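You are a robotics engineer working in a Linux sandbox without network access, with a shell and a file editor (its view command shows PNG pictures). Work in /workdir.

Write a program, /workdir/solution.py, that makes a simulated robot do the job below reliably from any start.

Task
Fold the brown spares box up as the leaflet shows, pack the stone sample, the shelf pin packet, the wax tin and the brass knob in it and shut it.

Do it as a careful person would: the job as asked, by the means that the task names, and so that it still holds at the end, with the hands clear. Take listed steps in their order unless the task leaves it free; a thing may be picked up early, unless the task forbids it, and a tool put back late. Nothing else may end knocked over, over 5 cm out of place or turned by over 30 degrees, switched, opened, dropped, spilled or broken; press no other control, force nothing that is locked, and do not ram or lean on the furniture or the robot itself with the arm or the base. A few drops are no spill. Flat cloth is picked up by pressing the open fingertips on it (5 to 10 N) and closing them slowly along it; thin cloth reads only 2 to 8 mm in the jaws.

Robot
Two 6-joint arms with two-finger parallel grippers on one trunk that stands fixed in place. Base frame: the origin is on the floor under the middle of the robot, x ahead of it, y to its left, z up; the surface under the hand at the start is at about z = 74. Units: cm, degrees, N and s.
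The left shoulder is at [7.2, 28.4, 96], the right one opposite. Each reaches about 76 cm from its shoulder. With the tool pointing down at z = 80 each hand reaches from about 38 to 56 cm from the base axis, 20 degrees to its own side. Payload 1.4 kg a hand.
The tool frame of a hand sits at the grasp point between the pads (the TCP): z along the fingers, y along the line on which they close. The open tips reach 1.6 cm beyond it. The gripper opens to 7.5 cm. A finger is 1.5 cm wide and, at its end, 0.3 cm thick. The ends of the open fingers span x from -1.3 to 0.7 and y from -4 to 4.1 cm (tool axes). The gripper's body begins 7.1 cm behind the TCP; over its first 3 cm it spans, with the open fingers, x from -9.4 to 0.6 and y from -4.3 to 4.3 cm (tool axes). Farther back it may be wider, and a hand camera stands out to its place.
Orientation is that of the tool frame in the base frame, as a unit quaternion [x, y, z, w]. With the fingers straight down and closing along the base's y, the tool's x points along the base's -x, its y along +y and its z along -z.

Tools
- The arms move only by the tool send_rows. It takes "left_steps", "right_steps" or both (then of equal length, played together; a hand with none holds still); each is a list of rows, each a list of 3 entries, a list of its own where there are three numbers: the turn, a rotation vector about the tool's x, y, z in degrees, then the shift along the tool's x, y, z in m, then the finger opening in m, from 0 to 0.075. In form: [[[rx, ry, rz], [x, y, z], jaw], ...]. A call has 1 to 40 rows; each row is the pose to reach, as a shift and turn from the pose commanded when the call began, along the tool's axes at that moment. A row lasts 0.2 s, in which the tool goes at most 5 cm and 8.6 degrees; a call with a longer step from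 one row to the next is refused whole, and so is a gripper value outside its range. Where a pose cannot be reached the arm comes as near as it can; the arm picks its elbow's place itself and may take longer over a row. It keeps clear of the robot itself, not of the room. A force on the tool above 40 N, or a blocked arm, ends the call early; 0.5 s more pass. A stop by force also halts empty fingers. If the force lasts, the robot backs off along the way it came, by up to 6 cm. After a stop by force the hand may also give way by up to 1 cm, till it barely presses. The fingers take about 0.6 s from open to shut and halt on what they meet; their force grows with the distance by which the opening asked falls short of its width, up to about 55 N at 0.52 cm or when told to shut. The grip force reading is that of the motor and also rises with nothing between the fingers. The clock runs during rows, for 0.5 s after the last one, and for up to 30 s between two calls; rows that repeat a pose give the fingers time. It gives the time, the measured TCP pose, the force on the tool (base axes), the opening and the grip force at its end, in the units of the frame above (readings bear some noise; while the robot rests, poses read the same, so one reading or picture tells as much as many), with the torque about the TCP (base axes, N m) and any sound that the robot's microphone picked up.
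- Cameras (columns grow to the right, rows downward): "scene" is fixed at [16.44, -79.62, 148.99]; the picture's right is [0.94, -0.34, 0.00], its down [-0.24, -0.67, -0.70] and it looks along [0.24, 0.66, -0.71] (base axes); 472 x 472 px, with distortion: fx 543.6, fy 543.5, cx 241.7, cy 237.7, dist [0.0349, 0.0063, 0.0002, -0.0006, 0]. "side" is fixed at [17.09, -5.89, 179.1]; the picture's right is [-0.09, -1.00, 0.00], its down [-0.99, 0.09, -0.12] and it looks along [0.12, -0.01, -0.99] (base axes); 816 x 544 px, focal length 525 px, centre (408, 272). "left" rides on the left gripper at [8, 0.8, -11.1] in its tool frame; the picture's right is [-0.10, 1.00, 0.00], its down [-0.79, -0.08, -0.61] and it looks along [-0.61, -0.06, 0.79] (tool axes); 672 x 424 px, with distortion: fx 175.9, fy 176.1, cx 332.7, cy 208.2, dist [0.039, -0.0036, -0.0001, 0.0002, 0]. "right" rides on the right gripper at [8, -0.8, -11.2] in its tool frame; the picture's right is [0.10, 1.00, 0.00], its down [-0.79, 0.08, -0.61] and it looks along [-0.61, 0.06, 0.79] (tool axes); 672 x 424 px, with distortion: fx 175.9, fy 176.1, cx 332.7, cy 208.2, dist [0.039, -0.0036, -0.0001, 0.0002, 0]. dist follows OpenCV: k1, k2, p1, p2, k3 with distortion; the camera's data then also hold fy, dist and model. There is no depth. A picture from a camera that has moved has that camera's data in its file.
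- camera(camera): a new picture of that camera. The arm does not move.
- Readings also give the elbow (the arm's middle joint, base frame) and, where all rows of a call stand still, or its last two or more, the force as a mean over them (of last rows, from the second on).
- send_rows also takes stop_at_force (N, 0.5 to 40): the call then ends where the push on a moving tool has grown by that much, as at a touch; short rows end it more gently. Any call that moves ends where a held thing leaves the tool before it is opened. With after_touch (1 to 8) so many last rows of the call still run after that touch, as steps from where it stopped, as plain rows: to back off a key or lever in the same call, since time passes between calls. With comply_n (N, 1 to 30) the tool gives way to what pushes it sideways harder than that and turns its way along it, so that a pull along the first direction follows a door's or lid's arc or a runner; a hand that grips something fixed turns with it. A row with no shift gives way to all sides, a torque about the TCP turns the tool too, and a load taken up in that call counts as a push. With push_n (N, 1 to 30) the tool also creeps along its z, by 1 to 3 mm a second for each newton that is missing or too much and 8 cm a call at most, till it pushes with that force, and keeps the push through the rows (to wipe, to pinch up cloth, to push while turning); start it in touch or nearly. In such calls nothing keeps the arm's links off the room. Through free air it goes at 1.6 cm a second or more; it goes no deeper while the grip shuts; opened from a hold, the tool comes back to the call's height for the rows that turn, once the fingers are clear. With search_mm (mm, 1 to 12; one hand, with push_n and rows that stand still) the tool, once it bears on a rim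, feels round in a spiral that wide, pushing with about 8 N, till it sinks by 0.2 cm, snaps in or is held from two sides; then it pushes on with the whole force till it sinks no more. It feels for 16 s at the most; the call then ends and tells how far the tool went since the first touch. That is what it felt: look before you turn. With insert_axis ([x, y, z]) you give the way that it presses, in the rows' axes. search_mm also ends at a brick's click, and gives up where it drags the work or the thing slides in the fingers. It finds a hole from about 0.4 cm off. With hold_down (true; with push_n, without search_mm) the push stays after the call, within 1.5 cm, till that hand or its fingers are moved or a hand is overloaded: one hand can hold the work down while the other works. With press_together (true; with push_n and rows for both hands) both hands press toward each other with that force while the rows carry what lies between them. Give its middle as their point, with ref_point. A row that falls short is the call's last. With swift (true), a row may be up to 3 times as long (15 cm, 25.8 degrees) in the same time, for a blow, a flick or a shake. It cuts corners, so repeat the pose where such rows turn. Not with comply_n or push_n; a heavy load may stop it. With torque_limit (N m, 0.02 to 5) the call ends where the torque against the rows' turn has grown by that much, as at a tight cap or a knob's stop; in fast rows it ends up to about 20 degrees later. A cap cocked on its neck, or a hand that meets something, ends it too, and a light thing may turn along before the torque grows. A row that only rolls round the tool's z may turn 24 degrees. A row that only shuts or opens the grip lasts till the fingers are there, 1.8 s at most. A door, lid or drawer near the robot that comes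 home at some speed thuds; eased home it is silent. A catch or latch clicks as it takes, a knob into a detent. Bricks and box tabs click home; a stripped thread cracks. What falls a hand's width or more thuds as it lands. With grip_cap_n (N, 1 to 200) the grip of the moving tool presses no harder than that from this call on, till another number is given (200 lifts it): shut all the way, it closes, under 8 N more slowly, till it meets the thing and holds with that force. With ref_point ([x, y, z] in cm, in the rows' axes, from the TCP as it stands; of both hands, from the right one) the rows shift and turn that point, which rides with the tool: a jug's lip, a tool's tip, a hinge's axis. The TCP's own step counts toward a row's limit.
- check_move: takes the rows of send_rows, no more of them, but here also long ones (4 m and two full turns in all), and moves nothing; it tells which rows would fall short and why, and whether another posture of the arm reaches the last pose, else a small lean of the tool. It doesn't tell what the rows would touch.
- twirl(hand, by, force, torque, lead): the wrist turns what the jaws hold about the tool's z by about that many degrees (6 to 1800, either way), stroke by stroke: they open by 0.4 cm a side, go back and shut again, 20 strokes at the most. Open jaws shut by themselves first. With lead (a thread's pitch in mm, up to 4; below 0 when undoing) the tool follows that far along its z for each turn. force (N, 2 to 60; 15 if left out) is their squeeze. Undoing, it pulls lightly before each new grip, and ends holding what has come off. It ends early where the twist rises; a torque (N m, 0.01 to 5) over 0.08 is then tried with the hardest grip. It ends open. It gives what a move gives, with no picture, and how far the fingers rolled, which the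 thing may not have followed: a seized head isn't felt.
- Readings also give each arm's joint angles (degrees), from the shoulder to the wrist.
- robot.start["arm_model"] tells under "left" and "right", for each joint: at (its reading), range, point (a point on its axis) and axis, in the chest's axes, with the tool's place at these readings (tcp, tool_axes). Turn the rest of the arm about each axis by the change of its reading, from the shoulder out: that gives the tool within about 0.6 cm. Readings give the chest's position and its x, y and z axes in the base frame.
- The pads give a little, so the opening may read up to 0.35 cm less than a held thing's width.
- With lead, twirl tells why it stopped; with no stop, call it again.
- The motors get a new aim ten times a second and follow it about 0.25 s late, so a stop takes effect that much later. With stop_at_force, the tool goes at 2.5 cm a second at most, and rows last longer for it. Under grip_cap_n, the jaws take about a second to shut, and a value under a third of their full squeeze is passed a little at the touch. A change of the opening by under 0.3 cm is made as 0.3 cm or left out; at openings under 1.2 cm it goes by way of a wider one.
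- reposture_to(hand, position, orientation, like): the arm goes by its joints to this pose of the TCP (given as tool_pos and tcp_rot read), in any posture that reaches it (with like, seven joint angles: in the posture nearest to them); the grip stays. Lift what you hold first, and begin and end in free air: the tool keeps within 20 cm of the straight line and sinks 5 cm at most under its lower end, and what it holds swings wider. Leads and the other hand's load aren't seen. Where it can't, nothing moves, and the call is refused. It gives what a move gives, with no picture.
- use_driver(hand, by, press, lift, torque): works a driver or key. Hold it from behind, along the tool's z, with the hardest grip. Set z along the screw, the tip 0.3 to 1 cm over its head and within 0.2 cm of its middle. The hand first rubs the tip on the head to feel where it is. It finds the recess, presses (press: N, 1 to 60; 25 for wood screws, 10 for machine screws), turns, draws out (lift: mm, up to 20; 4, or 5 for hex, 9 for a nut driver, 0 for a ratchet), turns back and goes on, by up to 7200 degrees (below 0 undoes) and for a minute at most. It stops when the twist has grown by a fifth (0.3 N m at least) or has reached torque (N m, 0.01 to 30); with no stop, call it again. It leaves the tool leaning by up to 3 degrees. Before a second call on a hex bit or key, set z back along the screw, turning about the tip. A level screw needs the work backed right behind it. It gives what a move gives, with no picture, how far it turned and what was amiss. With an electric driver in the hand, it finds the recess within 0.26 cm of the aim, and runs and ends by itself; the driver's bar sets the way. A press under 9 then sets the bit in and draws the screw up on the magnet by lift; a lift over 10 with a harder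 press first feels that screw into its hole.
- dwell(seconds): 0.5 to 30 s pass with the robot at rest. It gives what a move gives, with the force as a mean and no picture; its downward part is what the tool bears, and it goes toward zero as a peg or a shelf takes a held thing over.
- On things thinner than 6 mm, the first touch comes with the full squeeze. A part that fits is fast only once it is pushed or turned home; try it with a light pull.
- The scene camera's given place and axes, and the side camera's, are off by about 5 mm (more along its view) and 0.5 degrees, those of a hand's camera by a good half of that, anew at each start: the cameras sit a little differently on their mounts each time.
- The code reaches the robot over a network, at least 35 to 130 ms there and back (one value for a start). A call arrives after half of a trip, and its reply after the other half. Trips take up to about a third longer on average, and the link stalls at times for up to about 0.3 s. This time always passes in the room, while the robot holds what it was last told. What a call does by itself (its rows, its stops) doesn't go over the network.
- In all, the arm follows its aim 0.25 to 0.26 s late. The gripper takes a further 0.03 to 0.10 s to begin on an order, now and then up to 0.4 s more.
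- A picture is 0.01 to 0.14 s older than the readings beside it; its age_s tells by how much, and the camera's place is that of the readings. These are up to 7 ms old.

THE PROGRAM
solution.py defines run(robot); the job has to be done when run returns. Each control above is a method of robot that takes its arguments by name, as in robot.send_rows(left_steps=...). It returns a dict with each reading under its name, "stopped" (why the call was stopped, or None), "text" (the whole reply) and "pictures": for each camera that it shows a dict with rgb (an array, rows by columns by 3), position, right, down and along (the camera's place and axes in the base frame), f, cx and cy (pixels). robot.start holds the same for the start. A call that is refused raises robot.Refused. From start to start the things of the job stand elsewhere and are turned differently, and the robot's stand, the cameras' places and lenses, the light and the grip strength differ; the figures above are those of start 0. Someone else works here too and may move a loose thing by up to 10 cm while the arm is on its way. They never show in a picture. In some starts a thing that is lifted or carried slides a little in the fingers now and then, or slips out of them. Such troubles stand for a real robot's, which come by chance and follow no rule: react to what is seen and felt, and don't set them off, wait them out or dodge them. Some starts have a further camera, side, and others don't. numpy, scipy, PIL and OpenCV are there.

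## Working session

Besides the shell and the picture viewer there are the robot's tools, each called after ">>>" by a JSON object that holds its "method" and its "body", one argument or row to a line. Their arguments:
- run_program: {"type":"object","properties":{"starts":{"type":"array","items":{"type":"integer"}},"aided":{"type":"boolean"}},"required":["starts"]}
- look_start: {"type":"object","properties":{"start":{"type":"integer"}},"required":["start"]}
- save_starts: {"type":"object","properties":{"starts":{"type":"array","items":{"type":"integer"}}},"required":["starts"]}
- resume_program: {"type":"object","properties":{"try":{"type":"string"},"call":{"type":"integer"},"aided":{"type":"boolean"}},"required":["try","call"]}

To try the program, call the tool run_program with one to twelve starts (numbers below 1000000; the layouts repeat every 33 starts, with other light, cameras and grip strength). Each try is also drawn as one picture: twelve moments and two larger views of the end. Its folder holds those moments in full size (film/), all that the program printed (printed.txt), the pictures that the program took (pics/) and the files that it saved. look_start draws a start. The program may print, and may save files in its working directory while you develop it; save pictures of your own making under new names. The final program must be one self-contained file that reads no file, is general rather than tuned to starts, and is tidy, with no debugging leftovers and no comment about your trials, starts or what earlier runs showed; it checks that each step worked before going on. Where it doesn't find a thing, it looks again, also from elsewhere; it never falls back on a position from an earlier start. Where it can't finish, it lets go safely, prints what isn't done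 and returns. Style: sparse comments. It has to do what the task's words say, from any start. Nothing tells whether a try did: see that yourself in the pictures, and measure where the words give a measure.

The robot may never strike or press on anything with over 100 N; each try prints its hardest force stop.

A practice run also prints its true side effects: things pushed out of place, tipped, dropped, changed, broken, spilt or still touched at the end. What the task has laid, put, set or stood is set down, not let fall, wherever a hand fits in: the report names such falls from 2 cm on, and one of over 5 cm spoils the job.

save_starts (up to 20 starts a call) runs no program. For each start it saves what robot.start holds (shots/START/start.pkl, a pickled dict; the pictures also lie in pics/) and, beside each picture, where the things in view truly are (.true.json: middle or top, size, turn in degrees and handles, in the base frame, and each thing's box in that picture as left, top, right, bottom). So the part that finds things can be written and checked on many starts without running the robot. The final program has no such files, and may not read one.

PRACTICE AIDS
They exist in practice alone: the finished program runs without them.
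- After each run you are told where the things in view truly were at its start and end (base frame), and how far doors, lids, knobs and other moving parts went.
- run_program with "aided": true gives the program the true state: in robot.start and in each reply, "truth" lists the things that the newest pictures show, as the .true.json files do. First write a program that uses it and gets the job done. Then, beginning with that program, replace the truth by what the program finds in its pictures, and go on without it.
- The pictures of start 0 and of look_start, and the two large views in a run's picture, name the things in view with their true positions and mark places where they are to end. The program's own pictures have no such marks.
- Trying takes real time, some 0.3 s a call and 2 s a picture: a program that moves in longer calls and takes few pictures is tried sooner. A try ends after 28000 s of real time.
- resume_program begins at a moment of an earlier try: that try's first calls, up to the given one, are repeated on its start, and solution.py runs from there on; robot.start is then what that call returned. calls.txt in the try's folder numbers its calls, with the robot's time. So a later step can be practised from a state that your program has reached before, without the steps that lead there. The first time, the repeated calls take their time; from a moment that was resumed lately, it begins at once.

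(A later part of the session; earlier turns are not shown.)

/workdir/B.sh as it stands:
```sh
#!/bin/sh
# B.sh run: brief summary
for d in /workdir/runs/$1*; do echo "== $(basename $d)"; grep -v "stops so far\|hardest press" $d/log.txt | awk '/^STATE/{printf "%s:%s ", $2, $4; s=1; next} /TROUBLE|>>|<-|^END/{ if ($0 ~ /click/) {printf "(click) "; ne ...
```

>>> {"method": "run_program", "body": {
  "starts": [0,24,4,8,6,7,9,10,11,12],
  "aided": true
}}

```text
start 0: the program ran to its end; ended at 409 s after 282 calls; force stops 5, the hardest at 47 N; side effects: none; picture: runs/061_start0/film.png
truly, at the start (base frame, cm): brown spares box middle [30.5, -16.8, 74.1], turned 107.0 degrees; stone sample middle [25.6, 16.1, 74.9], turned -72.0 degrees; brown spares box inside top [30.4, -16.9, 74.2], turned 107.0 degrees; shelf pin packet middle [36.7, 17.0, 74.9], turned -148.0 degrees; wax tin middle [26.1, -44.2, 74.9], turned -1.0 degrees; brass knob middle [48.4, -36.7, 75.0], turned -47.0 degrees; brown spares box right side middle [26.8, -4.7, 74.1], turned to 0.0 degrees (shut 90.0, open 0.0); brown spares box left back ear middle [25.1, -31.7, 74.1], turned to 0.0 degrees (shut 90.0, open 0.0); brown spares box left side middle [34.2, -29.0, 74.1], turned to -0.0 degrees (shut 90.0, open 0.0); brown spares box right front ear middle [36.0, -1.9, 74.1], turned to -0.0 degrees (shut 90.0, open 0.0); brown spares box right back ear middle [17.7, -7.5, 74.1], turned to 0.0 degrees (shut 90.0, open 0.0); brown spares box back wall middle [21.4, -19.6, 74.1], turned to -0.0 degrees (shut 90.0, open 0.0); brown spares box left lid wing middle [15.7, -33.7, 74.1], turned to 0.0 degrees (shut 90.0, open 0.0); brown spares box left front ear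 middle [43.5, -26.1, 74.1], turned to -0.0 degrees (shut 90.0, open 0.0); brown spares box lid middle [12.6, -22.3, 74.1], turned to -0.0 degrees (shut 90.0, open 0.0); brown spares box front wall middle [39.7, -14.0, 74.1], turned to -0.0 degrees (shut 90.0, open 0.0)
truly, at the end (base frame, cm): brown spares box middle [31.7, 1.4, 74.1], turned -95.0 degrees; stone sample middle [45.5, 33.8, 74.9], turned -90.0 degrees; brown spares box inside top [31.8, 1.4, 74.2], turned -95.0 degrees; shelf pin packet middle [35.9, 31.8, 74.9], turned -90.0 degrees; wax tin middle [26.1, -44.2, 74.9], turned -1.0 degrees; brass knob middle [48.4, -36.7, 75.0], turned -47.0 degrees; brown spares box left side middle [32.9, 14.1, 74.1], turned to 0.0 degrees (shut 90.0, open 0.0); brown spares box left front ear middle [23.3, 14.9, 74.1], turned to 0.0 degrees (shut 90.0, open 0.0); brown spares box right side middle [30.6, -11.2, 74.1], turned to 0.0 degrees (shut 90.0, open 0.0); brown spares box right back ear middle [40.0, -12.0, 74.1], turned to 0.0 degrees (shut 90.0, open 0.0); brown spares box left back ear middle [42.3, 13.2, 74.1], turned to 0.1 degrees (shut 90.0, open 0.0); brown spares box right front ear middle [21.0, -10.3, 74.1], turned to 0.0 degrees (shut 90.0, open 0.0); brown spares box right lid wing middle [49.7, -12.0, 74.1], turned to 0.1 degrees (shut 90.0, open 0.0); brown spares box left lid wing middle [51.8, 11.4, 74.1], turned to 0.1 degrees (shut 90.0, open 0.0); brown spares box front wall middle [22.2, 2.3, 74.1], turned to 0.0 degrees (shut 90.0, open 0.0); brown spares box back wall middle [41.3, 0.6, 74.1], turned to -0.0 degrees (shut 90.0, open 0.0)
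truly, parts that move: brown spares box right side turns from 90 (shut) to 0 (open) degrees: 0 at the start, 0 to 0 on the way, 0 at the end; brown spares box left back ear turns from 90 (shut) to 0 (open) degrees: 0 at the start, 0 to 0.1 on the way, 0.1 at the end; brown spares box left side turns from 90 (shut) to 0 (open) degrees: -0 at the start, -0 to -0 on the way, 0 at the end; brown spares box right front ear turns from 90 (shut) to 0 (open) degrees: -0 at the start, -0 to -0 on the way, 0 at the end; brown spares box right back ear turns from 90 (shut) to 0 (open) degrees: 0 at the start, 0 to 0 on the way, 0 at the end; brown spares box back wall turns from 90 (shut) to 0 (open) degrees: -0 at the start, -0 to -0 on the way, -0 at the end; brown spares box left lid wing turns from 90 (shut) to 0 (open) degrees: 0 at the start, 0 to 0.1 on the way, 0.1 at the end; brown spares box left front ear turns from 90 (shut) to 0 (open) degrees: -0 at the start, -0 to -0 on the way, 0 at the end
FAILED Trouble('the right side does not stay folded')

start 24: the program ran to its end; ended at 950 s after 494 calls; force stops 0; side effects: none; picture: runs/061_start24/film.png
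truly, at the start (base frame, cm): brown spares box middle [30.8, 6.3, 74.1], turned -73.0 degrees; stone sample middle [45.1, 35.0, 74.9], turned 160.0 degrees; brown spares box inside top [30.9, 6.3, 74.2], turned -73.0 degrees; shelf pin packet middle [25.0, 40.8, 74.9], turned -128.0 degrees; wax tin middle [31.4, -22.9, 74.9], turned 50.0 degrees; brass knob middle [30.6, -11.6, 75.0], turned 65.0 degrees; brown spares box right front ear middle [25.2, -8.7, 74.1], turned to -0.0 degrees (shut 90.0, open 0.0); brown spares box right side middle [34.5, -5.9, 74.1], turned to 0.0 degrees (shut 90.0, open 0.0); brown spares box front wall middle [21.6, 3.5, 74.1], turned to -0.0 degrees (shut 90.0, open 0.0); brown spares box left back ear middle [36.2, 21.1, 74.1], turned to 0.0 degrees (shut 90.0, open 0.0); brown spares box wall top middle [18.9, 2.7, 74.1], turned to -0.0 degrees (shut 90.0, open 0.0); brown spares box inner wall middle [16.2, 1.9, 74.1], turned to -0.0 degrees (shut 90.0, open 0.0); brown spares box left side middle [27.1, 18.4, 74.1], turned to 0.0 degrees (shut 90.0, open 0.0); brown spares box left lid wing middle [45.7, 23.0, 74.1], turned to 0.0 degrees (shut 90.0, open 0.0); brown spares box right back ear middle [43.5, -3.1, 74.1], turned to 0.0 degrees (shut 90.0, open 0.0); brown spares box back wall middle [40.0, 9.0, 74.1], turned to -0.0 degrees (shut 90.0, open 0.0)
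truly, at the end (base frame, cm): brown spares box middle [39.5, -0.3, 74.1], turned -91.0 degrees; stone sample middle [41.7, 5.1, 75.1], turned -1.0 degrees; shelf pin packet middle [36.5, 5.0, 75.1], turned -91.0 degrees; brass knob middle [36.5, -5.8, 75.2], turned 14.0 degrees; brown spares box left lid wing middle [39.7, 9.2, 77.0], turned to 96.1 degrees (shut 90.0, open 0.0); brown spares box left side middle [39.6, 9.8, 76.7], turned to 89.4 degrees (shut 90.0, open 0.0); brown spares box right lid wing middle [39.5, -9.8, 77.0], turned to 96.3 degrees (shut 90.0, open 0.0); brown spares box right side middle [39.3, -10.4, 76.7], turned to 89.4 degrees (shut 90.0, open 0.0); brown spares box left front ear middle [32.8, 7.0, 76.7], turned to 89.6 degrees (shut 90.0, open 0.0); brown spares box right front ear middle [32.6, -7.4, 76.7], turned to 89.6 degrees (shut 90.0, open 0.0); brown spares box wall top middle [32.7, -0.2, 79.3], turned to 89.9 degrees (shut 90.0, open 0.0); brown spares box lid middle [39.8, -0.3, 79.0], turned to 92.7 degrees (shut 90.0, open 0.0); brown spares box left back ear middle [46.3, 7.0, 76.7], turned to 89.6 degrees (shut 90.0, open 0.0); brown spares box inner wall middle [33.0, -0.2, 76.7], turned to 89.4 degrees (shut 90.0, open 0.0); brown spares box front wall middle [32.5, -0.2, 76.7], turned to 89.5 degrees (shut 90.0, open 0.0); brown spares box lid flap middle [33.2, -0.2, 76.5], turned to 87.5 degrees (shut 90.0, open 0.0)
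truly, parts that move: brown spares box right front ear turns from 90 (shut) to 0 (open) degrees: -0 at the start, -29.1 to 146 on the way, 89.6 at the end; brown spares box right side turns from 90 (shut) to 0 (open) degrees: 0 at the start, 0 to 150.5 on the way, 89.4 at the end; brown spares box front wall turns from 90 (shut) to 0 (open) degrees: -0 at the start, -0.1 to 90.5 on the way, 89.5 at the end; brown spares box left back ear turns from 90 (shut) to 0 (open) degrees: 0 at the start, -27.7 to 147.2 on the way, 89.6 at the end; brown spares box wall top turns from 90 (shut) to 0 (open) degrees: -0 at the start, -0 to 134.4 on the way, 89.9 at the end; brown spares box inner wall turns from 90 (shut) to 0 (open) degrees: -0 at the start, -0 to 101 on the way, 89.4 at the end; brown spares box left side turns from 90 (shut) to 0 (open) degrees: 0 at the start, 0 to 149.1 on the way, 89.4 at the end; brown spares box left lid wing turns from 90 (shut) to 0 (open) degrees: 0 at the start, -0.4 to 165.4 on the way, 96.1 at the end

start 4: the program ran to its end; ended at 437 s after 256 calls; force stops 0; side effects: none; picture: runs/061_start4/film.png
truly, at the start (base frame, cm): brown spares box middle [33.0, 7.3, 74.1], turned -67.0 degrees; stone sample middle [30.3, 27.3, 75.0], turned 63.0 degrees; brown spares box inside top [33.1, 7.3, 74.2], turned -67.0 degrees; shelf pin packet middle [44.7, 37.8, 74.9], turned 6.0 degrees; wax tin middle [35.5, -35.4, 74.9], turned 36.0 degrees; brass knob middle [48.1, -23.5, 75.0], turned 126.0 degrees; brown spares box left side middle [27.9, 19.0, 74.1], turned to -0.0 degrees (shut 90.0, open 0.0); brown spares box left back ear middle [36.7, 22.7, 74.1], turned to 0.0 degrees (shut 90.0, open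 0.0); brown spares box back wall middle [41.8, 11.1, 74.1], turned to 0.0 degrees (shut 90.0, open 0.0); brown spares box front wall middle [24.2, 3.5, 74.1], turned to -0.0 degrees (shut 90.0, open 0.0); brown spares box left front ear middle [19.1, 15.1, 74.1], turned to 0.0 degrees (shut 90.0, open 0.0); brown spares box wall top middle [21.6, 2.4, 74.1], turned to -0.0 degrees (shut 90.0, open 0.0); brown spares box right front ear middle [29.2, -8.2, 74.1], turned to -0.0 degrees (shut 90.0, open 0.0); brown spares box inner wall middle [19.0, 1.2, 74.1], turned to -0.0 degrees (shut 90.0, open 0.0); brown spares box right side middle [38.0, -4.4, 74.1], turned to 0.0 degrees (shut 90.0, open 0.0); brown spares box lid middle [50.2, 14.7, 74.1], turned to -0.0 degrees (shut 90.0, open 0.0)
truly, at the end (base frame, cm): brown spares box middle [38.7, -0.4, 74.1], turned -90.0 degrees; stone sample middle [32.3, 31.3, 74.9], turned 92.0 degrees; brown spares box inside top [38.8, -0.4, 74.2], turned -90.0 degrees; shelf pin packet middle [44.7, 37.8, 74.9], turned 6.0 degrees; wax tin middle [35.5, -35.4, 74.9], turned 36.0 degrees; brass knob middle [42.1, -26.7, 75.0], turned 116.0 degrees; brown spares box right front ear middle [29.1, -11.2, 76.6], turned to -11.9 degrees (shut 90.0, open 0.0); brown spares box left side middle [38.7, 10.0, 76.7], turned to 84.0 degrees (shut 90.0, open 0.0); brown spares box right side middle [38.7, -10.6, 76.7], turned to 87.5 degrees (shut 90.0, open 0.0); brown spares box left front ear middle [31.7, 7.1, 77.0], turned to 84.3 degrees (shut 90.0, open 0.0); brown spares box left back ear middle [45.6, 7.2, 76.9], turned to 85.1 degrees (shut 90.0, open 0.0); brown spares box right back ear middle [48.1, -11.2, 76.6], turned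 to -11.9 degrees (shut 90.0, open 0.0); brown spares box front wall middle [29.1, -0.4, 74.1], turned to 0.4 degrees (shut 90.0, open 0.0); brown spares box wall top middle [26.3, -0.4, 74.1], turned to 0.0 degrees (shut 90.0, open 0.0); brown spares box inner wall middle [23.5, -0.4, 74.2], turned to 0.0 degrees (shut 90.0, open 0.0); brown spares box left lid wing middle [57.8, 11.3, 74.1], turned to 0.2 degrees (shut 90.0, open 0.0)
truly, parts that move: brown spares box left side turns from 90 (shut) to 0 (open) degrees: -0 at the start, -0 to 149.4 on the way, 84 at the end; brown spares box left back ear turns from 90 (shut) to 0 (open) degrees: 0 at the start, -27.7 to 146.6 on the way, 85.1 at the end; brown spares box back wall turns from 90 (shut) to 0 (open) degrees: 0 at the start, -0.1 to 0.4 on the way, 0 at the end; brown spares box front wall turns from 90 (shut) to 0 (open) degrees: -0 at the start, -0 to 0.5 on the way, 0.4 at the end; brown spares box left front ear turns from 90 (shut) to 0 (open) degrees: 0 at the start, -27.7 to 145.7 on the way, 84.3 at the end; brown spares box wall top turns from 90 (shut) to 0 (open) degrees: -0 at the start, -0 to -0 on the way, 0 at the end; brown spares box right front ear turns from 90 (shut) to 0 (open) degrees: -0 at the start, -27.7 to -0 on the way, -11.9 at the end; brown spares box inner wall turns from 90 (shut) to 0 (open) degrees: -0 at the start, -0 to -0 on the way, 0 at the end
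FAILED Trouble('the right back ear does not stay folded')

start 8: the program ran to its end; ended at 880 s after 461 calls; force stops 0; side effects: none; picture: runs/061_start8/film.png
truly, at the start (base frame, cm): brown spares box middle [33.3, 3.6, 74.1], turned -115.0 degrees; stone sample middle [47.3, 35.6, 74.9], turned -44.0 degrees; brown spares box inside top [33.4, 3.6, 74.2], turned -115.0 degrees; shelf pin packet middle [57.5, 18.6, 74.9], turned 176.0 degrees; wax tin middle [49.4, -14.5, 75.1], turned -12.0 degrees; brass knob middle [31.3, -22.6, 75.0], turned -16.0 degrees; brown spares box right side middle [27.9, -7.9, 74.1], turned to 0.0 degrees (shut 90.0, open 0.0); brown spares box right back ear middle [36.6, -11.9, 74.1], turned to 0.0 degrees (shut 90.0, open 0.0); brown spares box right front ear middle [19.2, -3.9, 74.1], turned to 0.0 degrees (shut 90.0, open 0.0); brown spares box right lid wing middle [45.7, -15.1, 74.1], turned to 0.0 degrees (shut 90.0, open 0.0); brown spares box back wall middle [42.0, -0.4, 74.1], turned to -0.0 degrees (shut 90.0, open 0.0); brown spares box left front ear middle [29.8, 19.2, 74.1], turned to -0.0 degrees (shut 90.0, open 0.0); brown spares box left side middle [38.6, 15.2, 74.1], turned to -0.0 degrees (shut 90.0, open 0.0); brown spares box front wall middle [24.6, 7.6, 74.1], turned to -0.0 degrees (shut 90.0, open 0.0); brown spares box wall top middle [22.0, 8.8, 74.1], turned to -0.0 degrees (shut 90.0, open 0.0); brown spares box lid middle [50.3, -4.3, 74.1], turned to 0.0 degrees (shut 90.0, open 0.0)
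truly, at the end (base frame, cm): brown spares box middle [39.2, 0.3, 74.1], turned -91.0 degrees; brown spares box inside top [39.3, 0.3, 74.2], turned -91.0 degrees; shelf pin packet middle [36.5, 5.8, 75.1], turned -92.0 degrees; wax tin middle [41.2, -4.8, 75.1], turned 88.0 degrees; brass knob middle [36.1, -5.0, 75.2], turned -39.0 degrees; brown spares box left lid wing middle [39.4, 9.8, 77.0], turned to 96.0 degrees (shut 90.0, open 0.0); brown spares box left side middle [39.3, 10.4, 76.7], turned to 89.6 degrees (shut 90.0, open 0.0); brown spares box right lid wing middle [39.2, -9.3, 77.0], turned to 96.3 degrees (shut 90.0, open 0.0); brown spares box right side middle [39.0, -9.9, 76.7], turned to 89.4 degrees (shut 90.0, open 0.0); brown spares box left front ear middle [32.5, 7.5, 76.7], turned to 89.6 degrees (shut 90.0, open 0.0); brown spares box right front ear middle [32.3, -6.8, 76.7], turned to 89.6 degrees (shut 90.0, open 0.0); brown spares box wall top middle [32.4, 0.4, 79.3], turned to 89.4 degrees (shut 90.0, open 0.0); brown spares box lid middle [39.5, 0.3, 79.0], turned to 92.9 degrees (shut 90.0, open 0.0); brown spares box left back ear middle [46.0, 7.5, 76.7], turned to 89.6 degrees (shut 90.0, open 0.0); brown spares box inner wall middle [32.7, 0.4, 76.7], turned to 89.8 degrees (shut 90.0, open 0.0); brown spares box front wall middle [32.2, 0.4, 76.7], turned to 89.5 degrees (shut 90.0, open 0.0)
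truly, parts that move: brown spares box right side turns from 90 (shut) to 0 (open) degrees: 0 at the start, 0 to 148.5 on the way, 89.4 at the end; brown spares box right back ear turns from 90 (shut) to 0 (open) degrees: 0 at the start, -26.3 to 146.7 on the way, 89.6 at the end; brown spares box right front ear turns from 90 (shut) to 0 (open) degrees: 0 at the start, -26.3 to 145 on the way, 89.6 at the end; brown spares box right lid wing turns from 90 (shut) to 0 (open) degrees: 0 at the start, 0 to 165.4 on the way, 96.3 at the end; brown spares box back wall turns from 90 (shut) to 0 (open) degrees: -0 at the start, -2.1 to 90.5 on the way, 89.8 at the end; brown spares box left front ear turns from 90 (shut) to 0 (open) degrees: -0 at the start, -32.1 to 144.6 on the way, 89.6 at the end; brown spares box left side turns from 90 (shut) to 0 (open) degrees: -0 at the start, -0 to 151.1 on the way, 89.6 at the end; brown spares box front wall turns from 90 (shut) to 0 (open) degrees: -0 at the start, -0 to 90.5 on the way, 89.5 at the end

start 6: the program ran to its end; ended at 886 s after 450 calls; force stops 0; side effects: none; picture: runs/061_start6/film.png
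truly, at the start (base frame, cm): brown spares box middle [38.3, -0.8, 74.1], turned -67.0 degrees; stone sample middle [47.9, 38.8, 74.9], turned -99.0 degrees; brown spares box inside top [38.4, -0.7, 74.2], turned -67.0 degrees; shelf pin packet middle [35.5, 32.7, 74.9], turned -169.0 degrees; wax tin middle [30.5, -34.5, 74.9], turned 157.0 degrees; brass knob middle [46.1, -21.8, 75.0], turned 137.0 degrees; brown spares box right front ear middle [34.3, -16.2, 74.1], turned to -0.0 degrees (shut 90.0, open 0.0); brown spares box wall top middle [26.8, -5.6, 74.1], turned to -0.0 degrees (shut 90.0, open 0.0); brown spares box front wall middle [29.5, -4.5, 74.1], turned to -0.0 degrees (shut 90.0, open 0.0); brown spares box inner wall middle [24.3, -6.7, 74.1], turned to -0.0 degrees (shut 90.0, open 0.0); brown spares box left side middle [33.3, 10.9, 74.1], turned to 0.0 degrees (shut 90.0, open 0.0); brown spares box right side middle [43.2, -12.5, 74.1], turned to 0.0 degrees (shut 90.0, open 0.0); brown spares box left front ear middle [24.5, 7.1, 74.1], turned to -0.0 degrees (shut 90.0, open 0.0); brown spares box left back ear middle [42.1, 14.6, 74.1], turned to 0.0 degrees (shut 90.0, open 0.0); brown spares box right back ear middle [52.0, -8.8, 74.1], turned to 0.0 degrees (shut 90.0, open 0.0); brown spares box back wall middle [47.1, 2.9, 74.1], turned to -0.0 degrees (shut 90.0, open 0.0)
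truly, at the end (base frame, cm): brown spares box middle [39.2, -0.7, 74.1], turned -91.0 degrees; stone sample middle [41.6, 4.9, 75.1], turned 179.0 degrees; brown spares box inside top [39.3, -0.7, 74.2], turned -91.0 degrees; wax tin middle [41.2, -5.8, 75.1], turned -103.0 degrees; brass knob middle [36.6, -6.0, 75.2], turned 113.0 degrees; brown spares box right lid wing middle [39.2, -10.2, 77.0], turned to 96.3 degrees (shut 90.0, open 0.0); brown spares box left lid wing middle [39.4, 8.8, 77.0], turned to 96.5 degrees (shut 90.0, open 0.0); brown spares box right side middle [39.1, -10.8, 76.7], turned to 89.4 degrees (shut 90.0, open 0.0); brown spares box left side middle [39.3, 9.4, 76.7], turned to 89.4 degrees (shut 90.0, open 0.0); brown spares box right front ear middle [32.4, -7.8, 76.7], turned to 89.6 degrees (shut 90.0, open 0.0); brown spares box left front ear middle [32.6, 6.6, 76.7], turned to 89.6 degrees (shut 90.0, open 0.0); brown spares box wall top middle [32.5, -0.6, 79.3], turned to 88.9 degrees (shut 90.0, open 0.0); brown spares box lid middle [39.6, -0.7, 79.0], turned to 92.7 degrees (shut 90.0, open 0.0); brown spares box left back ear middle [46.0, 6.6, 76.7], turned to 89.6 degrees (shut 90.0, open 0.0); brown spares box inner wall middle [32.7, -0.6, 76.7], turned to 90.3 degrees (shut 90.0, open 0.0); brown spares box front wall middle [32.2, -0.6, 76.7], turned to 89.5 degrees (shut 90.0, open 0.0)
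truly, parts that move: brown spares box right front ear turns from 90 (shut) to 0 (open) degrees: -0 at the start, -28.3 to 145.7 on the way, 89.6 at the end; brown spares box wall top turns from 90 (shut) to 0 (open) degrees: -0 at the start, -0 to 138.2 on the way, 88.9 at the end; brown spares box front wall turns from 90 (shut) to 0 (open) degrees: -0 at the start, -0.1 to 90.5 on the way, 89.5 at the end; brown spares box inner wall turns from 90 (shut) to 0 (open) degrees: -0 at the start, -0 to 104.3 on the way, 90.3 at the end; brown spares box left side turns from 90 (shut) to 0 (open) degrees: 0 at the start, 0 to 147.8 on the way, 89.4 at the end; brown spares box right side turns from 90 (shut) to 0 (open) degrees: 0 at the start, 0 to 150.3 on the way, 89.4 at the end; brown spares box left front ear turns from 90 (shut) to 0 (open) degrees: -0 at the start, -24.2 to 145.5 on the way, 89.6 at the end; brown spares box left back ear turns from 90 (shut) to 0 (open) degrees: 0 at the start, -24.2 to 146.8 on the way, 89.6 at the end

start 7: the program ran to its end; ended at 829 s after 427 calls; force stops 0; side effects: none; picture: runs/061_start7/film.png
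truly, at the start (base frame, cm): brown spares box middle [40.8, -5.8, 74.1], turned -84.0 degrees; stone sample middle [32.2, 16.1, 74.9], turned 168.0 degrees; brown spares box inside top [40.9, -5.8, 74.2], turned -84.0 degrees; shelf pin packet middle [49.6, 25.9, 74.9], turned -170.0 degrees; wax tin middle [62.7, -25.0, 74.9], turned 24.0 degrees; brass knob middle [48.2, -25.6, 75.0], turned 43.0 degrees; brown spares box left front ear middle [29.9, 5.9, 74.1], turned to -0.0 degrees (shut 90.0, open 0.0); brown spares box left side middle [39.5, 6.8, 74.1], turned to 0.0 degrees (shut 90.0, open 0.0); brown spares box left back ear middle [49.0, 7.7, 74.1], turned to 0.0 degrees (shut 90.0, open 0.0); brown spares box front wall middle [31.2, -6.7, 74.1], turned to -0.0 degrees (shut 90.0, open 0.0); brown spares box wall top middle [28.4, -7.0, 74.1], turned to -0.0 degrees (shut 90.0, open 0.0); brown spares box inner wall middle [25.6, -7.3, 74.1], turned to -0.0 degrees (shut 90.0, open 0.0); brown spares box back wall middle [50.3, -4.9, 74.1], turned to -0.0 degrees (shut 90.0, open 0.0); brown spares box left lid wing middle [58.7, 7.7, 74.1], turned to 0.0 degrees (shut 90.0, open 0.0); brown spares box right front ear middle [32.4, -19.4, 74.1], turned to -0.0 degrees (shut 90.0, open 0.0); brown spares box right side middle [42.0, -18.5, 74.1], turned to 0.0 degrees (shut 90.0, open 0.0)
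truly, at the end (base frame, cm): brown spares box middle [38.6, 0.0, 74.1], turned -91.0 degrees; stone sample middle [41.0, 5.1, 75.1], turned 179.0 degrees; brown spares box inside top [38.7, 0.0, 74.2], turned -91.0 degrees; shelf pin packet middle [36.1, 5.2, 75.1], turned -92.0 degrees; wax tin middle [40.6, -5.0, 75.1], turned 118.0 degrees; brass knob middle [35.9, -5.3, 75.2], turned 39.0 degrees; brown spares box left lid wing middle [39.0, 9.6, 77.0], turned to 94.6 degrees (shut 90.0, open 0.0); brown spares box left side middle [38.9, 10.1, 76.7], turned to 89.4 degrees (shut 90.0, open 0.0); brown spares box right lid wing middle [38.5, -9.6, 77.0], turned to 94.4 degrees (shut 90.0, open 0.0); brown spares box right side middle [38.4, -10.2, 76.7], turned to 89.4 degrees (shut 90.0, open 0.0); brown spares box left front ear middle [32.1, 7.3, 76.7], turned to 89.6 degrees (shut 90.0, open 0.0); brown spares box right front ear middle [31.7, -7.1, 76.7], turned to 89.6 degrees (shut 90.0, open 0.0); brown spares box wall top middle [31.9, 0.1, 79.3], turned to 89.4 degrees (shut 90.0, open 0.0); brown spares box lid middle [39.0, 0.0, 79.0], turned to 92.7 degrees (shut 90.0, open 0.0); brown spares box left back ear middle [45.6, 7.1, 76.7], turned to 89.6 degrees (shut 90.0, open 0.0); brown spares box right back ear middle [45.2, -7.5, 76.7], turned to 89.6 degrees (shut 90.0, open 0.0)
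truly, parts that move: brown spares box left front ear turns from 90 (shut) to 0 (open) degrees: -0 at the start, -27.7 to 145.9 on the way, 89.6 at the end; brown spares box left side turns from 90 (shut) to 0 (open) degrees: 0 at the start, 0 to 149.1 on the way, 89.4 at the end; brown spares box left back ear turns from 90 (shut) to 0 (open) degrees: 0 at the start, -27.7 to 145.7 on the way, 89.6 at the end; brown spares box front wall turns from 90 (shut) to 0 (open) degrees: -0 at the start, -0.1 to 90.5 on the way, 89.5 at the end; brown spares box wall top turns from 90 (shut) to 0 (open) degrees: -0 at the start, -0 to 138.8 on the way, 89.4 at the end; brown spares box inner wall turns from 90 (shut) to 0 (open) degrees: -0 at the start, -0 to 102.6 on the way, 89.8 at the end; brown spares box back wall turns from 90 (shut) to 0 (open) degrees: -0 at the start, -2.1 to 90.5 on the way, 90 at the end; brown spares box left lid wing turns from 90 (shut) to 0 (open) degrees: 0 at the start, -0.6 to 162.9 on the way, 94.6 at the end

start 9: the program ran to its end; ended at 876 s after 468 calls; force stops 0; side effects: none; picture: runs/061_start9/film.png
truly, at the start (base frame, cm): brown spares box middle [35.0, 4.2, 74.1], turned -84.0 degrees; stone sample middle [36.4, 33.0, 74.9], turned 116.0 degrees; brown spares box inside top [35.1, 4.2, 74.2], turned -84.0 degrees; shelf pin packet middle [57.3, 35.0, 74.9], turned -136.0 degrees; wax tin middle [51.2, -17.8, 74.9], turned -73.0 degrees; brass knob middle [47.9, -29.1, 75.0], turned 46.0 degrees; brown spares box left side middle [33.6, 16.8, 74.1], turned to 0.0 degrees (shut 90.0, open 0.0); brown spares box left back ear middle [43.1, 17.8, 74.1], turned to 0.0 degrees (shut 90.0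, open 0.0); brown spares box left front ear middle [24.0, 15.8, 74.1], turned to -0.0 degrees (shut 90.0, open 0.0); brown spares box back wall middle [44.5, 5.2, 74.1], turned to -0.0 degrees (shut 90.0, open 0.0); brown spares box left lid wing middle [52.7, 17.9, 74.1], turned to 0.0 degrees (shut 90.0, open 0.0); brown spares box front wall middle [25.4, 3.2, 74.1], turned to -0.0 degrees (shut 90.0, open 0.0); brown spares box wall top middle [22.6, 2.9, 74.1], turned to -0.0 degrees (shut 90.0, open 0.0); brown spares box inner wall middle [19.8, 2.6, 74.1], turned to -0.0 degrees (shut 90.0, open 0.0); brown spares box lid middle [53.6, 6.2, 74.1], turned to 0.0 degrees (shut 90.0, open 0.0); brown spares box right side middle [36.3, -8.5, 74.1], turned to 0.0 degrees (shut 90.0, open 0.0)
truly, at the end (base frame, cm): brown spares box middle [38.3, -0.4, 74.1], turned -91.0 degrees; stone sample middle [40.5, 4.7, 75.1], turned -2.0 degrees; brown spares box inside top [38.4, -0.4, 74.2], turned -91.0 degrees; wax tin middle [40.2, -5.9, 75.1], turned 68.0 degrees; brass knob middle [34.9, -6.0, 75.2], turned 119.0 degrees; brown spares box left lid wing middle [38.6, 9.1, 77.0], turned to 95.4 degrees (shut 90.0, open 0.0); brown spares box left side middle [38.5, 9.7, 76.7], turned to 89.5 degrees (shut 90.0, open 0.0); brown spares box left front ear middle [31.7, 6.9, 76.7], turned to 89.6 degrees (shut 90.0, open 0.0); brown spares box right lid wing middle [38.3, -10.0, 77.0], turned to 95.5 degrees (shut 90.0, open 0.0); brown spares box right side middle [38.1, -10.6, 76.7], turned to 89.5 degrees (shut 90.0, open 0.0); brown spares box right front ear middle [31.4, -7.5, 76.7], turned to 89.6 degrees (shut 90.0, open 0.0); brown spares box wall top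 middle [31.5, -0.3, 79.3], turned to 89.7 degrees (shut 90.0, open 0.0); brown spares box lid middle [38.7, -0.5, 79.0], turned to 93.6 degrees (shut 90.0, open 0.0); brown spares box left back ear middle [45.2, 6.8, 76.7], turned to 89.5 degrees (shut 90.0, open 0.0); brown spares box right back ear middle [44.9, -7.9, 76.7], turned to 89.5 degrees (shut 90.0, open 0.0); brown spares box inner wall middle [31.8, -0.3, 76.7], turned to 89.5 degrees (shut 90.0, open 0.0)
truly, parts that move: brown spares box left side turns from 90 (shut) to 0 (open) degrees: 0 at the start, 0 to 149 on the way, 89.5 at the end; brown spares box left back ear turns from 90 (shut) to 0 (open) degrees: 0 at the start, -27.6 to 146.6 on the way, 89.5 at the end; brown spares box left front ear turns from 90 (shut) to 0 (open) degrees: -0 at the start, -27.7 to 145.8 on the way, 89.6 at the end; brown spares box back wall turns from 90 (shut) to 0 (open) degrees: -0 at the start, -2.1 to 90.5 on the way, 89.1 at the end; brown spares box left lid wing turns from 90 (shut) to 0 (open) degrees: 0 at the start, -0.7 to 164.3 on the way, 95.4 at the end; brown spares box front wall turns from 90 (shut) to 0 (open) degrees: -0 at the start, -0 to 90.5 on the way, 89.5 at the end; brown spares box wall top turns from 90 (shut) to 0 (open) degrees: -0 at the start, -0 to 136.6 on the way, 89.7 at the end; brown spares box inner wall turns from 90 (shut) to 0 (open) degrees: -0 at the start, -0 to 103.6 on the way, 89.5 at the end

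start 10: the program ran to its end; ended at 830 s after 444 calls; force stops 0; side effects: none; picture: runs/061_start10/film.png
truly, at the start (base frame, cm): brown spares box middle [33.6, 3.0, 74.1], turned -101.0 degrees; stone sample middle [27.0, 35.0, 74.9], turned -80.0 degrees; brown spares box inside top [33.7, 2.9, 74.2], turned -101.0 degrees; shelf pin packet middle [49.8, 18.5, 74.9], turned 89.0 degrees; wax tin middle [35.2, -23.2, 74.9], turned 131.0 degrees; brass knob middle [23.8, -21.8, 75.0], turned -98.0 degrees; brown spares box right side middle [31.1, -9.5, 74.1], turned to 0.0 degrees (shut 90.0, open 0.0); brown spares box right back ear middle [40.4, -11.3, 74.1], turned to 0.0 degrees (shut 90.0, open 0.0); brown spares box right front ear middle [21.6, -7.6, 74.1], turned to -0.0 degrees (shut 90.0, open 0.0); brown spares box left front ear middle [26.6, 17.3, 74.1], turned to -0.0 degrees (shut 90.0, open 0.0); brown spares box left side middle [36.1, 15.4, 74.1], turned to 0.0 degrees (shut 90.0, open 0.0); brown spares box back wall middle [43.0, 1.1, 74.1], turned to -0.0 degrees (shut 90.0, open 0.0); brown spares box front wall middle [24.2, 4.9, 74.1], turned to -0.0 degrees (shut 90.0, open 0.0); brown spares box wall top middle [21.4, 5.4, 74.1], turned to -0.0 degrees (shut 90.0, open 0.0); brown spares box inner wall middle [18.7, 6.0, 74.1], turned to -0.0 degrees (shut 90.0, open 0.0); brown spares box left back ear middle [45.4, 13.5, 74.1], turned to 0.0 degrees (shut 90.0, open 0.0)
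truly, at the end (base frame, cm): brown spares box middle [39.3, -0.4, 74.1], turned -91.0 degrees; stone sample middle [41.6, 4.4, 75.1], turned 179.0 degrees; brown spares box inside top [39.4, -0.4, 74.2], turned -91.0 degrees; shelf pin packet middle [36.6, 4.8, 75.1], turned 87.0 degrees; wax tin middle [41.4, -5.5, 75.1], turned -149.0 degrees; brass knob middle [36.2, -5.7, 75.2], turned -143.0 degrees; brown spares box left lid wing middle [39.7, 9.2, 77.0], turned to 96.0 degrees (shut 90.0, open 0.0); brown spares box left side middle [39.4, 9.7, 76.7], turned to 89.6 degrees (shut 90.0, open 0.0); brown spares box left front ear middle [32.6, 6.9, 76.7], turned to 89.6 degrees (shut 90.0, open 0.0); brown spares box right lid wing middle [39.4, -9.9, 77.0], turned to 96.0 degrees (shut 90.0, open 0.0); brown spares box right side middle [39.1, -10.5, 76.7], turned to 89.6 degrees (shut 90.0, open 0.0); brown spares box right front ear middle [32.4, -7.5, 76.7], turned to 89.6 degrees (shut 90.0, open 0.0); brown spares box wall top middle [32.5, -0.3, 79.3], turned to 90.5 degrees (shut 90.0, open 0.0); brown spares box lid middle [39.8, -0.4, 79.0], turned to 94.9 degrees (shut 90.0, open 0.0); brown spares box right back ear middle [45.9, -7.8, 76.7], turned to 89.5 degrees (shut 90.0, open 0.0); brown spares box inner wall middle [32.8, -0.3, 76.7], turned to 88.7 degrees (shut 90.0, open 0.0)
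truly, parts that move: brown spares box right side turns from 90 (shut) to 0 (open) degrees: 0 at the start, 0 to 148.8 on the way, 89.6 at the end; brown spares box right back ear turns from 90 (shut) to 0 (open) degrees: 0 at the start, -27.3 to 146.1 on the way, 89.5 at the end; brown spares box right front ear turns from 90 (shut) to 0 (open) degrees: -0 at the start, -27.3 to 146 on the way, 89.6 at the end; brown spares box left front ear turns from 90 (shut) to 0 (open) degrees: -0 at the start, -27.7 to 145.2 on the way, 89.6 at the end; brown spares box left side turns from 90 (shut) to 0 (open) degrees: 0 at the start, 0 to 150 on the way, 89.6 at the end; brown spares box back wall turns from 90 (shut) to 0 (open) degrees: -0 at the start, -2.6 to 90.5 on the way, 87.8 at the end; brown spares box front wall turns from 90 (shut) to 0 (open) degrees: -0 at the start, -0 to 90.5 on the way, 89.5 at the end; brown spares box wall top turns from 90 (shut) to 0 (open) degrees: -0 at the start, -0 to 137.1 on the way, 90.5 at the end

start 11: the program ran to its end; ended at 827 s after 427 calls; force stops 0; side effects: none; picture: runs/061_start11/film.png
truly, at the start (base frame, cm): brown spares box middle [42.8, -4.7, 74.1], turned -81.0 degrees; stone sample middle [50.8, 18.4, 74.9], turned 60.0 degrees; brown spares box inside top [42.9, -4.7, 74.2], turned -81.0 degrees; shelf pin packet middle [63.8, 26.4, 74.9], turned -52.0 degrees; wax tin middle [48.3, -38.4, 74.9], turned -92.0 degrees; brass knob middle [52.1, -28.8, 75.0], turned 164.0 degrees; brown spares box right front ear middle [35.4, -18.8, 74.1], turned to -0.0 degrees (shut 90.0, open 0.0)
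truly, at the end (base frame, cm): brown spares box middle [38.2, -0.6, 74.1], turned -91.0 degrees; stone sample middle [40.6, 4.6, 75.1], turned -2.0 degrees; brown spares box inside top [38.3, -0.6, 74.2], turned -91.0 degrees; shelf pin packet middle [35.5, 5.0, 75.1], turned -91.0 degrees; wax tin middle [40.4, -5.6, 75.1], turned 12.0 degrees; brass knob middle [35.3, -5.6, 75.2], turned 109.0 degrees; brown spares box left lid wing middle [38.5, 9.0, 77.0], turned to 95.7 degrees (shut 90.0, open 0.0); brown spares box left side middle [38.4, 9.6, 76.7], turned to 89.4 degrees (shut 90.0, open 0.0); brown spares box right lid wing middle [38.1, -10.1, 77.0], turned to 96.8 degrees (shut 90.0, open 0.0); brown spares box right side middle [38.0, -10.7, 76.7], turned to 89.4 degrees (shut 90.0, open 0.0); brown spares box left front ear middle [31.6, 6.8, 76.7], turned to 89.6 degrees (shut 90.0, open 0.0); brown spares box right front ear middle [31.3, -7.6, 76.7], turned to 89.6 degrees (shut 90.0, open 0.0); brown spares box wall top middle [31.4, -0.4, 79.3], turned to 90.0 degrees (shut 90.0, open 0.0); brown spares box lid middle [38.6, -0.6, 79.0], turned to 92.7 degrees (shut 90.0, open 0.0); brown spares box left back ear middle [45.1, 6.6, 76.7], turned to 89.6 degrees (shut 90.0, open 0.0); brown spares box right back ear middle [44.8, -8.1, 76.7], turned to 89.6 degrees (shut 90.0, open 0.0)
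truly, parts that move: brown spares box right front ear turns from 90 (shut) to 0 (open) degrees: -0 at the start, -26 to 145 on the way, 89.6 at the end; brown spares box left front ear turns from 90 (shut) to 0 (open) degrees: -0 at the start, -27.7 to 145.3 on the way, 89.6 at the end; brown spares box left side turns from 90 (shut) to 0 (open) degrees: 0 at the start, 0 to 149.8 on the way, 89.4 at the end; brown spares box left back ear turns from 90 (shut) to 0 (open) degrees: 0 at the start, -27.7 to 146.3 on the way, 89.6 at the end; brown spares box front wall turns from 90 (shut) to 0 (open) degrees: -0 at the start, -0.1 to 90.5 on the way, 89.5 at the end; brown spares box wall top turns from 90 (shut) to 0 (open) degrees: -0 at the start, -0 to 136.3 on the way, 90 at the end; brown spares box inner wall turns from 90 (shut) to 0 (open) degrees: -0 at the start, -0 to 103.6 on the way, 89.2 at the end; brown spares box left lid wing turns from 90 (shut) to 0 (open) degrees: 0 at the start, -0.4 to 164.6 on the way, 95.7 at the end

start 12: the program ran to its end; ended at 857 s after 458 calls; force stops 0; side effects: none; picture: runs/061_start12/film.png
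truly, at the start (base frame, cm): brown spares box middle [40.7, 5.8, 74.1], turned -77.0 degrees; stone sample middle [33.4, 39.8, 74.9], turned 47.0 degrees; brown spares box inside top [40.8, 5.9, 74.2], turned -77.0 degrees; shelf pin packet middle [56.6, 31.2, 74.9], turned -147.0 degrees; wax tin middle [40.9, -30.2, 74.9], turned 85.0 degrees; brass knob middle [43.1, -22.9, 75.0], turned -22.0 degrees; brown spares box left side middle [37.8, 18.2, 74.1], turned to 0.0 degrees (shut 90.0, open 0.0); brown spares box left front ear middle [28.4, 16.0, 74.1], turned to -0.0 degrees (shut 90.0, open 0.0); brown spares box left back ear middle [47.0, 20.4, 74.1], turned to 0.0 degrees (shut 90.0, open 0.0); brown spares box front wall middle [31.4, 3.6, 74.1], turned to -0.0 degrees (shut 90.0, open 0.0); brown spares box wall top middle [28.7, 3.0, 74.1], turned to -0.0 degrees (shut 90.0, open 0.0); brown spares box back wall middle [50.0, 8.1, 74.1], turned to -0.0 degrees (shut 90.0, open 0.0); brown spares box right front ear middle [34.3, -8.7, 74.1], turned to -0.0 degrees (shut 90.0, open 0.0); brown spares box inner wall middle [25.9, 2.3, 74.1], turned to -0.0 degrees (shut 90.0, open 0.0); brown spares box left lid wing middle [56.6, 21.7, 74.1], turned to 0.0 degrees (shut 90.0, open 0.0); brown spares box right side middle [43.7, -6.5, 74.1], turned to 0.0 degrees (shut 90.0, open 0.0)
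truly, at the end (base frame, cm): brown spares box middle [38.5, -0.1, 74.1], turned -90.0 degrees; stone sample middle [40.9, 5.4, 75.1], turned 0.0 degrees; brown spares box inside top [38.7, -0.1, 74.2], turned -90.0 degrees; shelf pin packet middle [35.7, 5.3, 75.1], turned 89.0 degrees; wax tin middle [40.8, -5.5, 75.1], turned -179.0 degrees; brass knob middle [35.9, -5.5, 75.2], turned -45.0 degrees; brown spares box left lid wing middle [38.7, 9.5, 77.0], turned to 96.0 degrees (shut 90.0, open 0.0); brown spares box left side middle [38.6, 10.1, 76.7], turned to 89.4 degrees (shut 90.0, open 0.0); brown spares box right lid wing middle [38.6, -9.6, 77.0], turned to 95.9 degrees (shut 90.0, open 0.0); brown spares box right side middle [38.5, -10.2, 76.7], turned to 89.4 degrees (shut 90.0, open 0.0); brown spares box left front ear middle [31.9, 7.2, 76.7], turned to 89.6 degrees (shut 90.0, open 0.0); brown spares box right front ear middle [31.8, -7.2, 76.7], turned to 89.6 degrees (shut 90.0, open 0.0); brown spares box wall top middle [31.8, 0.0, 79.3], turned to 90.0 degrees (shut 90.0, open 0.0); brown spares box lid middle [38.9, -0.1, 79.0], turned to 92.7 degrees (shut 90.0, open 0.0); brown spares box left back ear middle [45.3, 7.2, 76.7], turned to 89.6 degrees (shut 90.0, open 0.0); brown spares box right back ear middle [45.2, -7.5, 76.7], turned to 89.6 degrees (shut 90.0, open 0.0)
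truly, parts that move: brown spares box left side turns from 90 (shut) to 0 (open) degrees: 0 at the start, 0 to 147.3 on the way, 89.4 at the end; brown spares box left front ear turns from 90 (shut) to 0 (open) degrees: -0 at the start, -22.9 to 145.4 on the way, 89.6 at the end; brown spares box left back ear turns from 90 (shut) to 0 (open) degrees: 0 at the start, -22.8 to 146.4 on the way, 89.6 at the end; brown spares box front wall turns from 90 (shut) to 0 (open) degrees: -0 at the start, -0.1 to 90.5 on the way, 89.5 at the end; brown spares box wall top turns from 90 (shut) to 0 (open) degrees: -0 at the start, -0 to 137 on the way, 90 at the end; brown spares box back wall turns from 90 (shut) to 0 (open) degrees: -0 at the start, -2.1 to 90.5 on the way, 90 at the end; brown spares box right front ear turns from 90 (shut) to 0 (open) degrees: -0 at the start, -28.1 to 147.3 on the way, 89.6 at the end; brown spares box inner wall turns from 90 (shut) to 0 (open) degrees: -0 at the start, -0 to 100.2 on the way, 89.2 at the end
```

```bash
cd /workdir; cp dev/job.py dev/job_061.py; ./B.sh 061 | grep -E "==|TROUBLE|>>|<-" | cut -c1-140 | uniq -c
```

```text
      1 == 061_start0
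      1    >> stopped in row 5 (right hand): the force on the tool passed its limit at 40 N (the readings are from after the stop); the commanded po
      1 TROUBLE a move was stopped: stopped in row 5 (right hand): the force on the tool passed its limit at 40 N (the readings are from after the s
      1    >> stopped in row 5 (right hand): the force on the tool passed its limit at 40 N (the readings are from after the stop); the commanded po
      1 TROUBLE a move was stopped: stopped in row 5 (right hand): the force on the tool passed its limit at 40 N (the readings are from after the s
      1    >> stopped in row 4 (right hand): the force on the tool passed its limit at 40 N (the readings are from after the stop); the commanded po
      1 TROUBLE a move was stopped: stopped in row 4 (right hand): the force on the tool passed its limit at 40 N (the readings are from after the s
      1    >> stopped in row 5 (right hand): the force on the tool passed its limit at 47 N (the readings are from after the stop); the commanded po
      1 TROUBLE a move was stopped: stopped in row 5 (right hand): the force on the tool passed its limit at 47 N (the readings are from after the s
      1    >> stopped in row 4 (right hand): the force on the tool passed its limit at 43 N (the readings are from after the stop); the commanded po
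      1 TROUBLE a move was stopped: stopped in row 4 (right hand): the force on the tool passed its limit at 43 N (the readings are from after the s
      1 TROUBLE fold the right side up: the right side does not stay folded
      1 fold_till:1583 <- put_side_up:1589 <- carry_out:1998 Trouble('the right side does not stay folded')
      1 == 061_start10
      1    >> stopped in row 3 (left hand): the held thing left the tool; the commanded pose is now the measured one
      1 TROUBLE the lid jams
      1 == 061_start11
      1    >> stopped in row 3 (left hand): the held thing left the tool; the commanded pose is now the measured one
      1 == 061_start12
      1 TROUBLE the right hand cannot reach [ 49.6 -10.7  85.2]
      1 == 061_start24
      1    >> stopped in row 4 (right hand): the held thing left the tool; the commanded pose is now the measured one
      1 TROUBLE pack the brass knob: the brass knob slipped out of the fingers
      1 == 061_start4
      1 TROUBLE the right hand cannot reach [ 48.9 -11.7  85.2]
      1 TROUBLE the right hand cannot reach [ 49.  -11.4  85.2]
      1 TROUBLE the right hand cannot reach [ 49.  -11.2  85.2]
      1 TROUBLE the right hand cannot reach [ 49.  -11.1  85.2]
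      1 TROUBLE the right hand cannot reach [ 49.1 -11.   85.2]
      1 TROUBLE fold the right ears in: the right back ear does not stay folded
      1 fold_till:1583 <- put_ears_in:1594 <- carry_out:1998 Trouble('the right back ear does not stay folded')
      1 == 061_start6
      1 == 061_start7
      1    >> stopped in row 3 (left hand): the held thing left the tool; the commanded pose is now the measured one
      1    >> stopped in row 1 (left hand): the held thing left the tool; the commanded pose is now the measured one
      1 == 061_start8
      1 == 061_start9
      1 TROUBLE the right hand cannot reach [ 49.  -10.8  85.2]
      1 TROUBLE the right hand cannot reach [ 49.1 -10.7  85.2]
      1    >> stopped in row 3 (left hand): the held thing left the tool; the commanded pose is now the measured one
```

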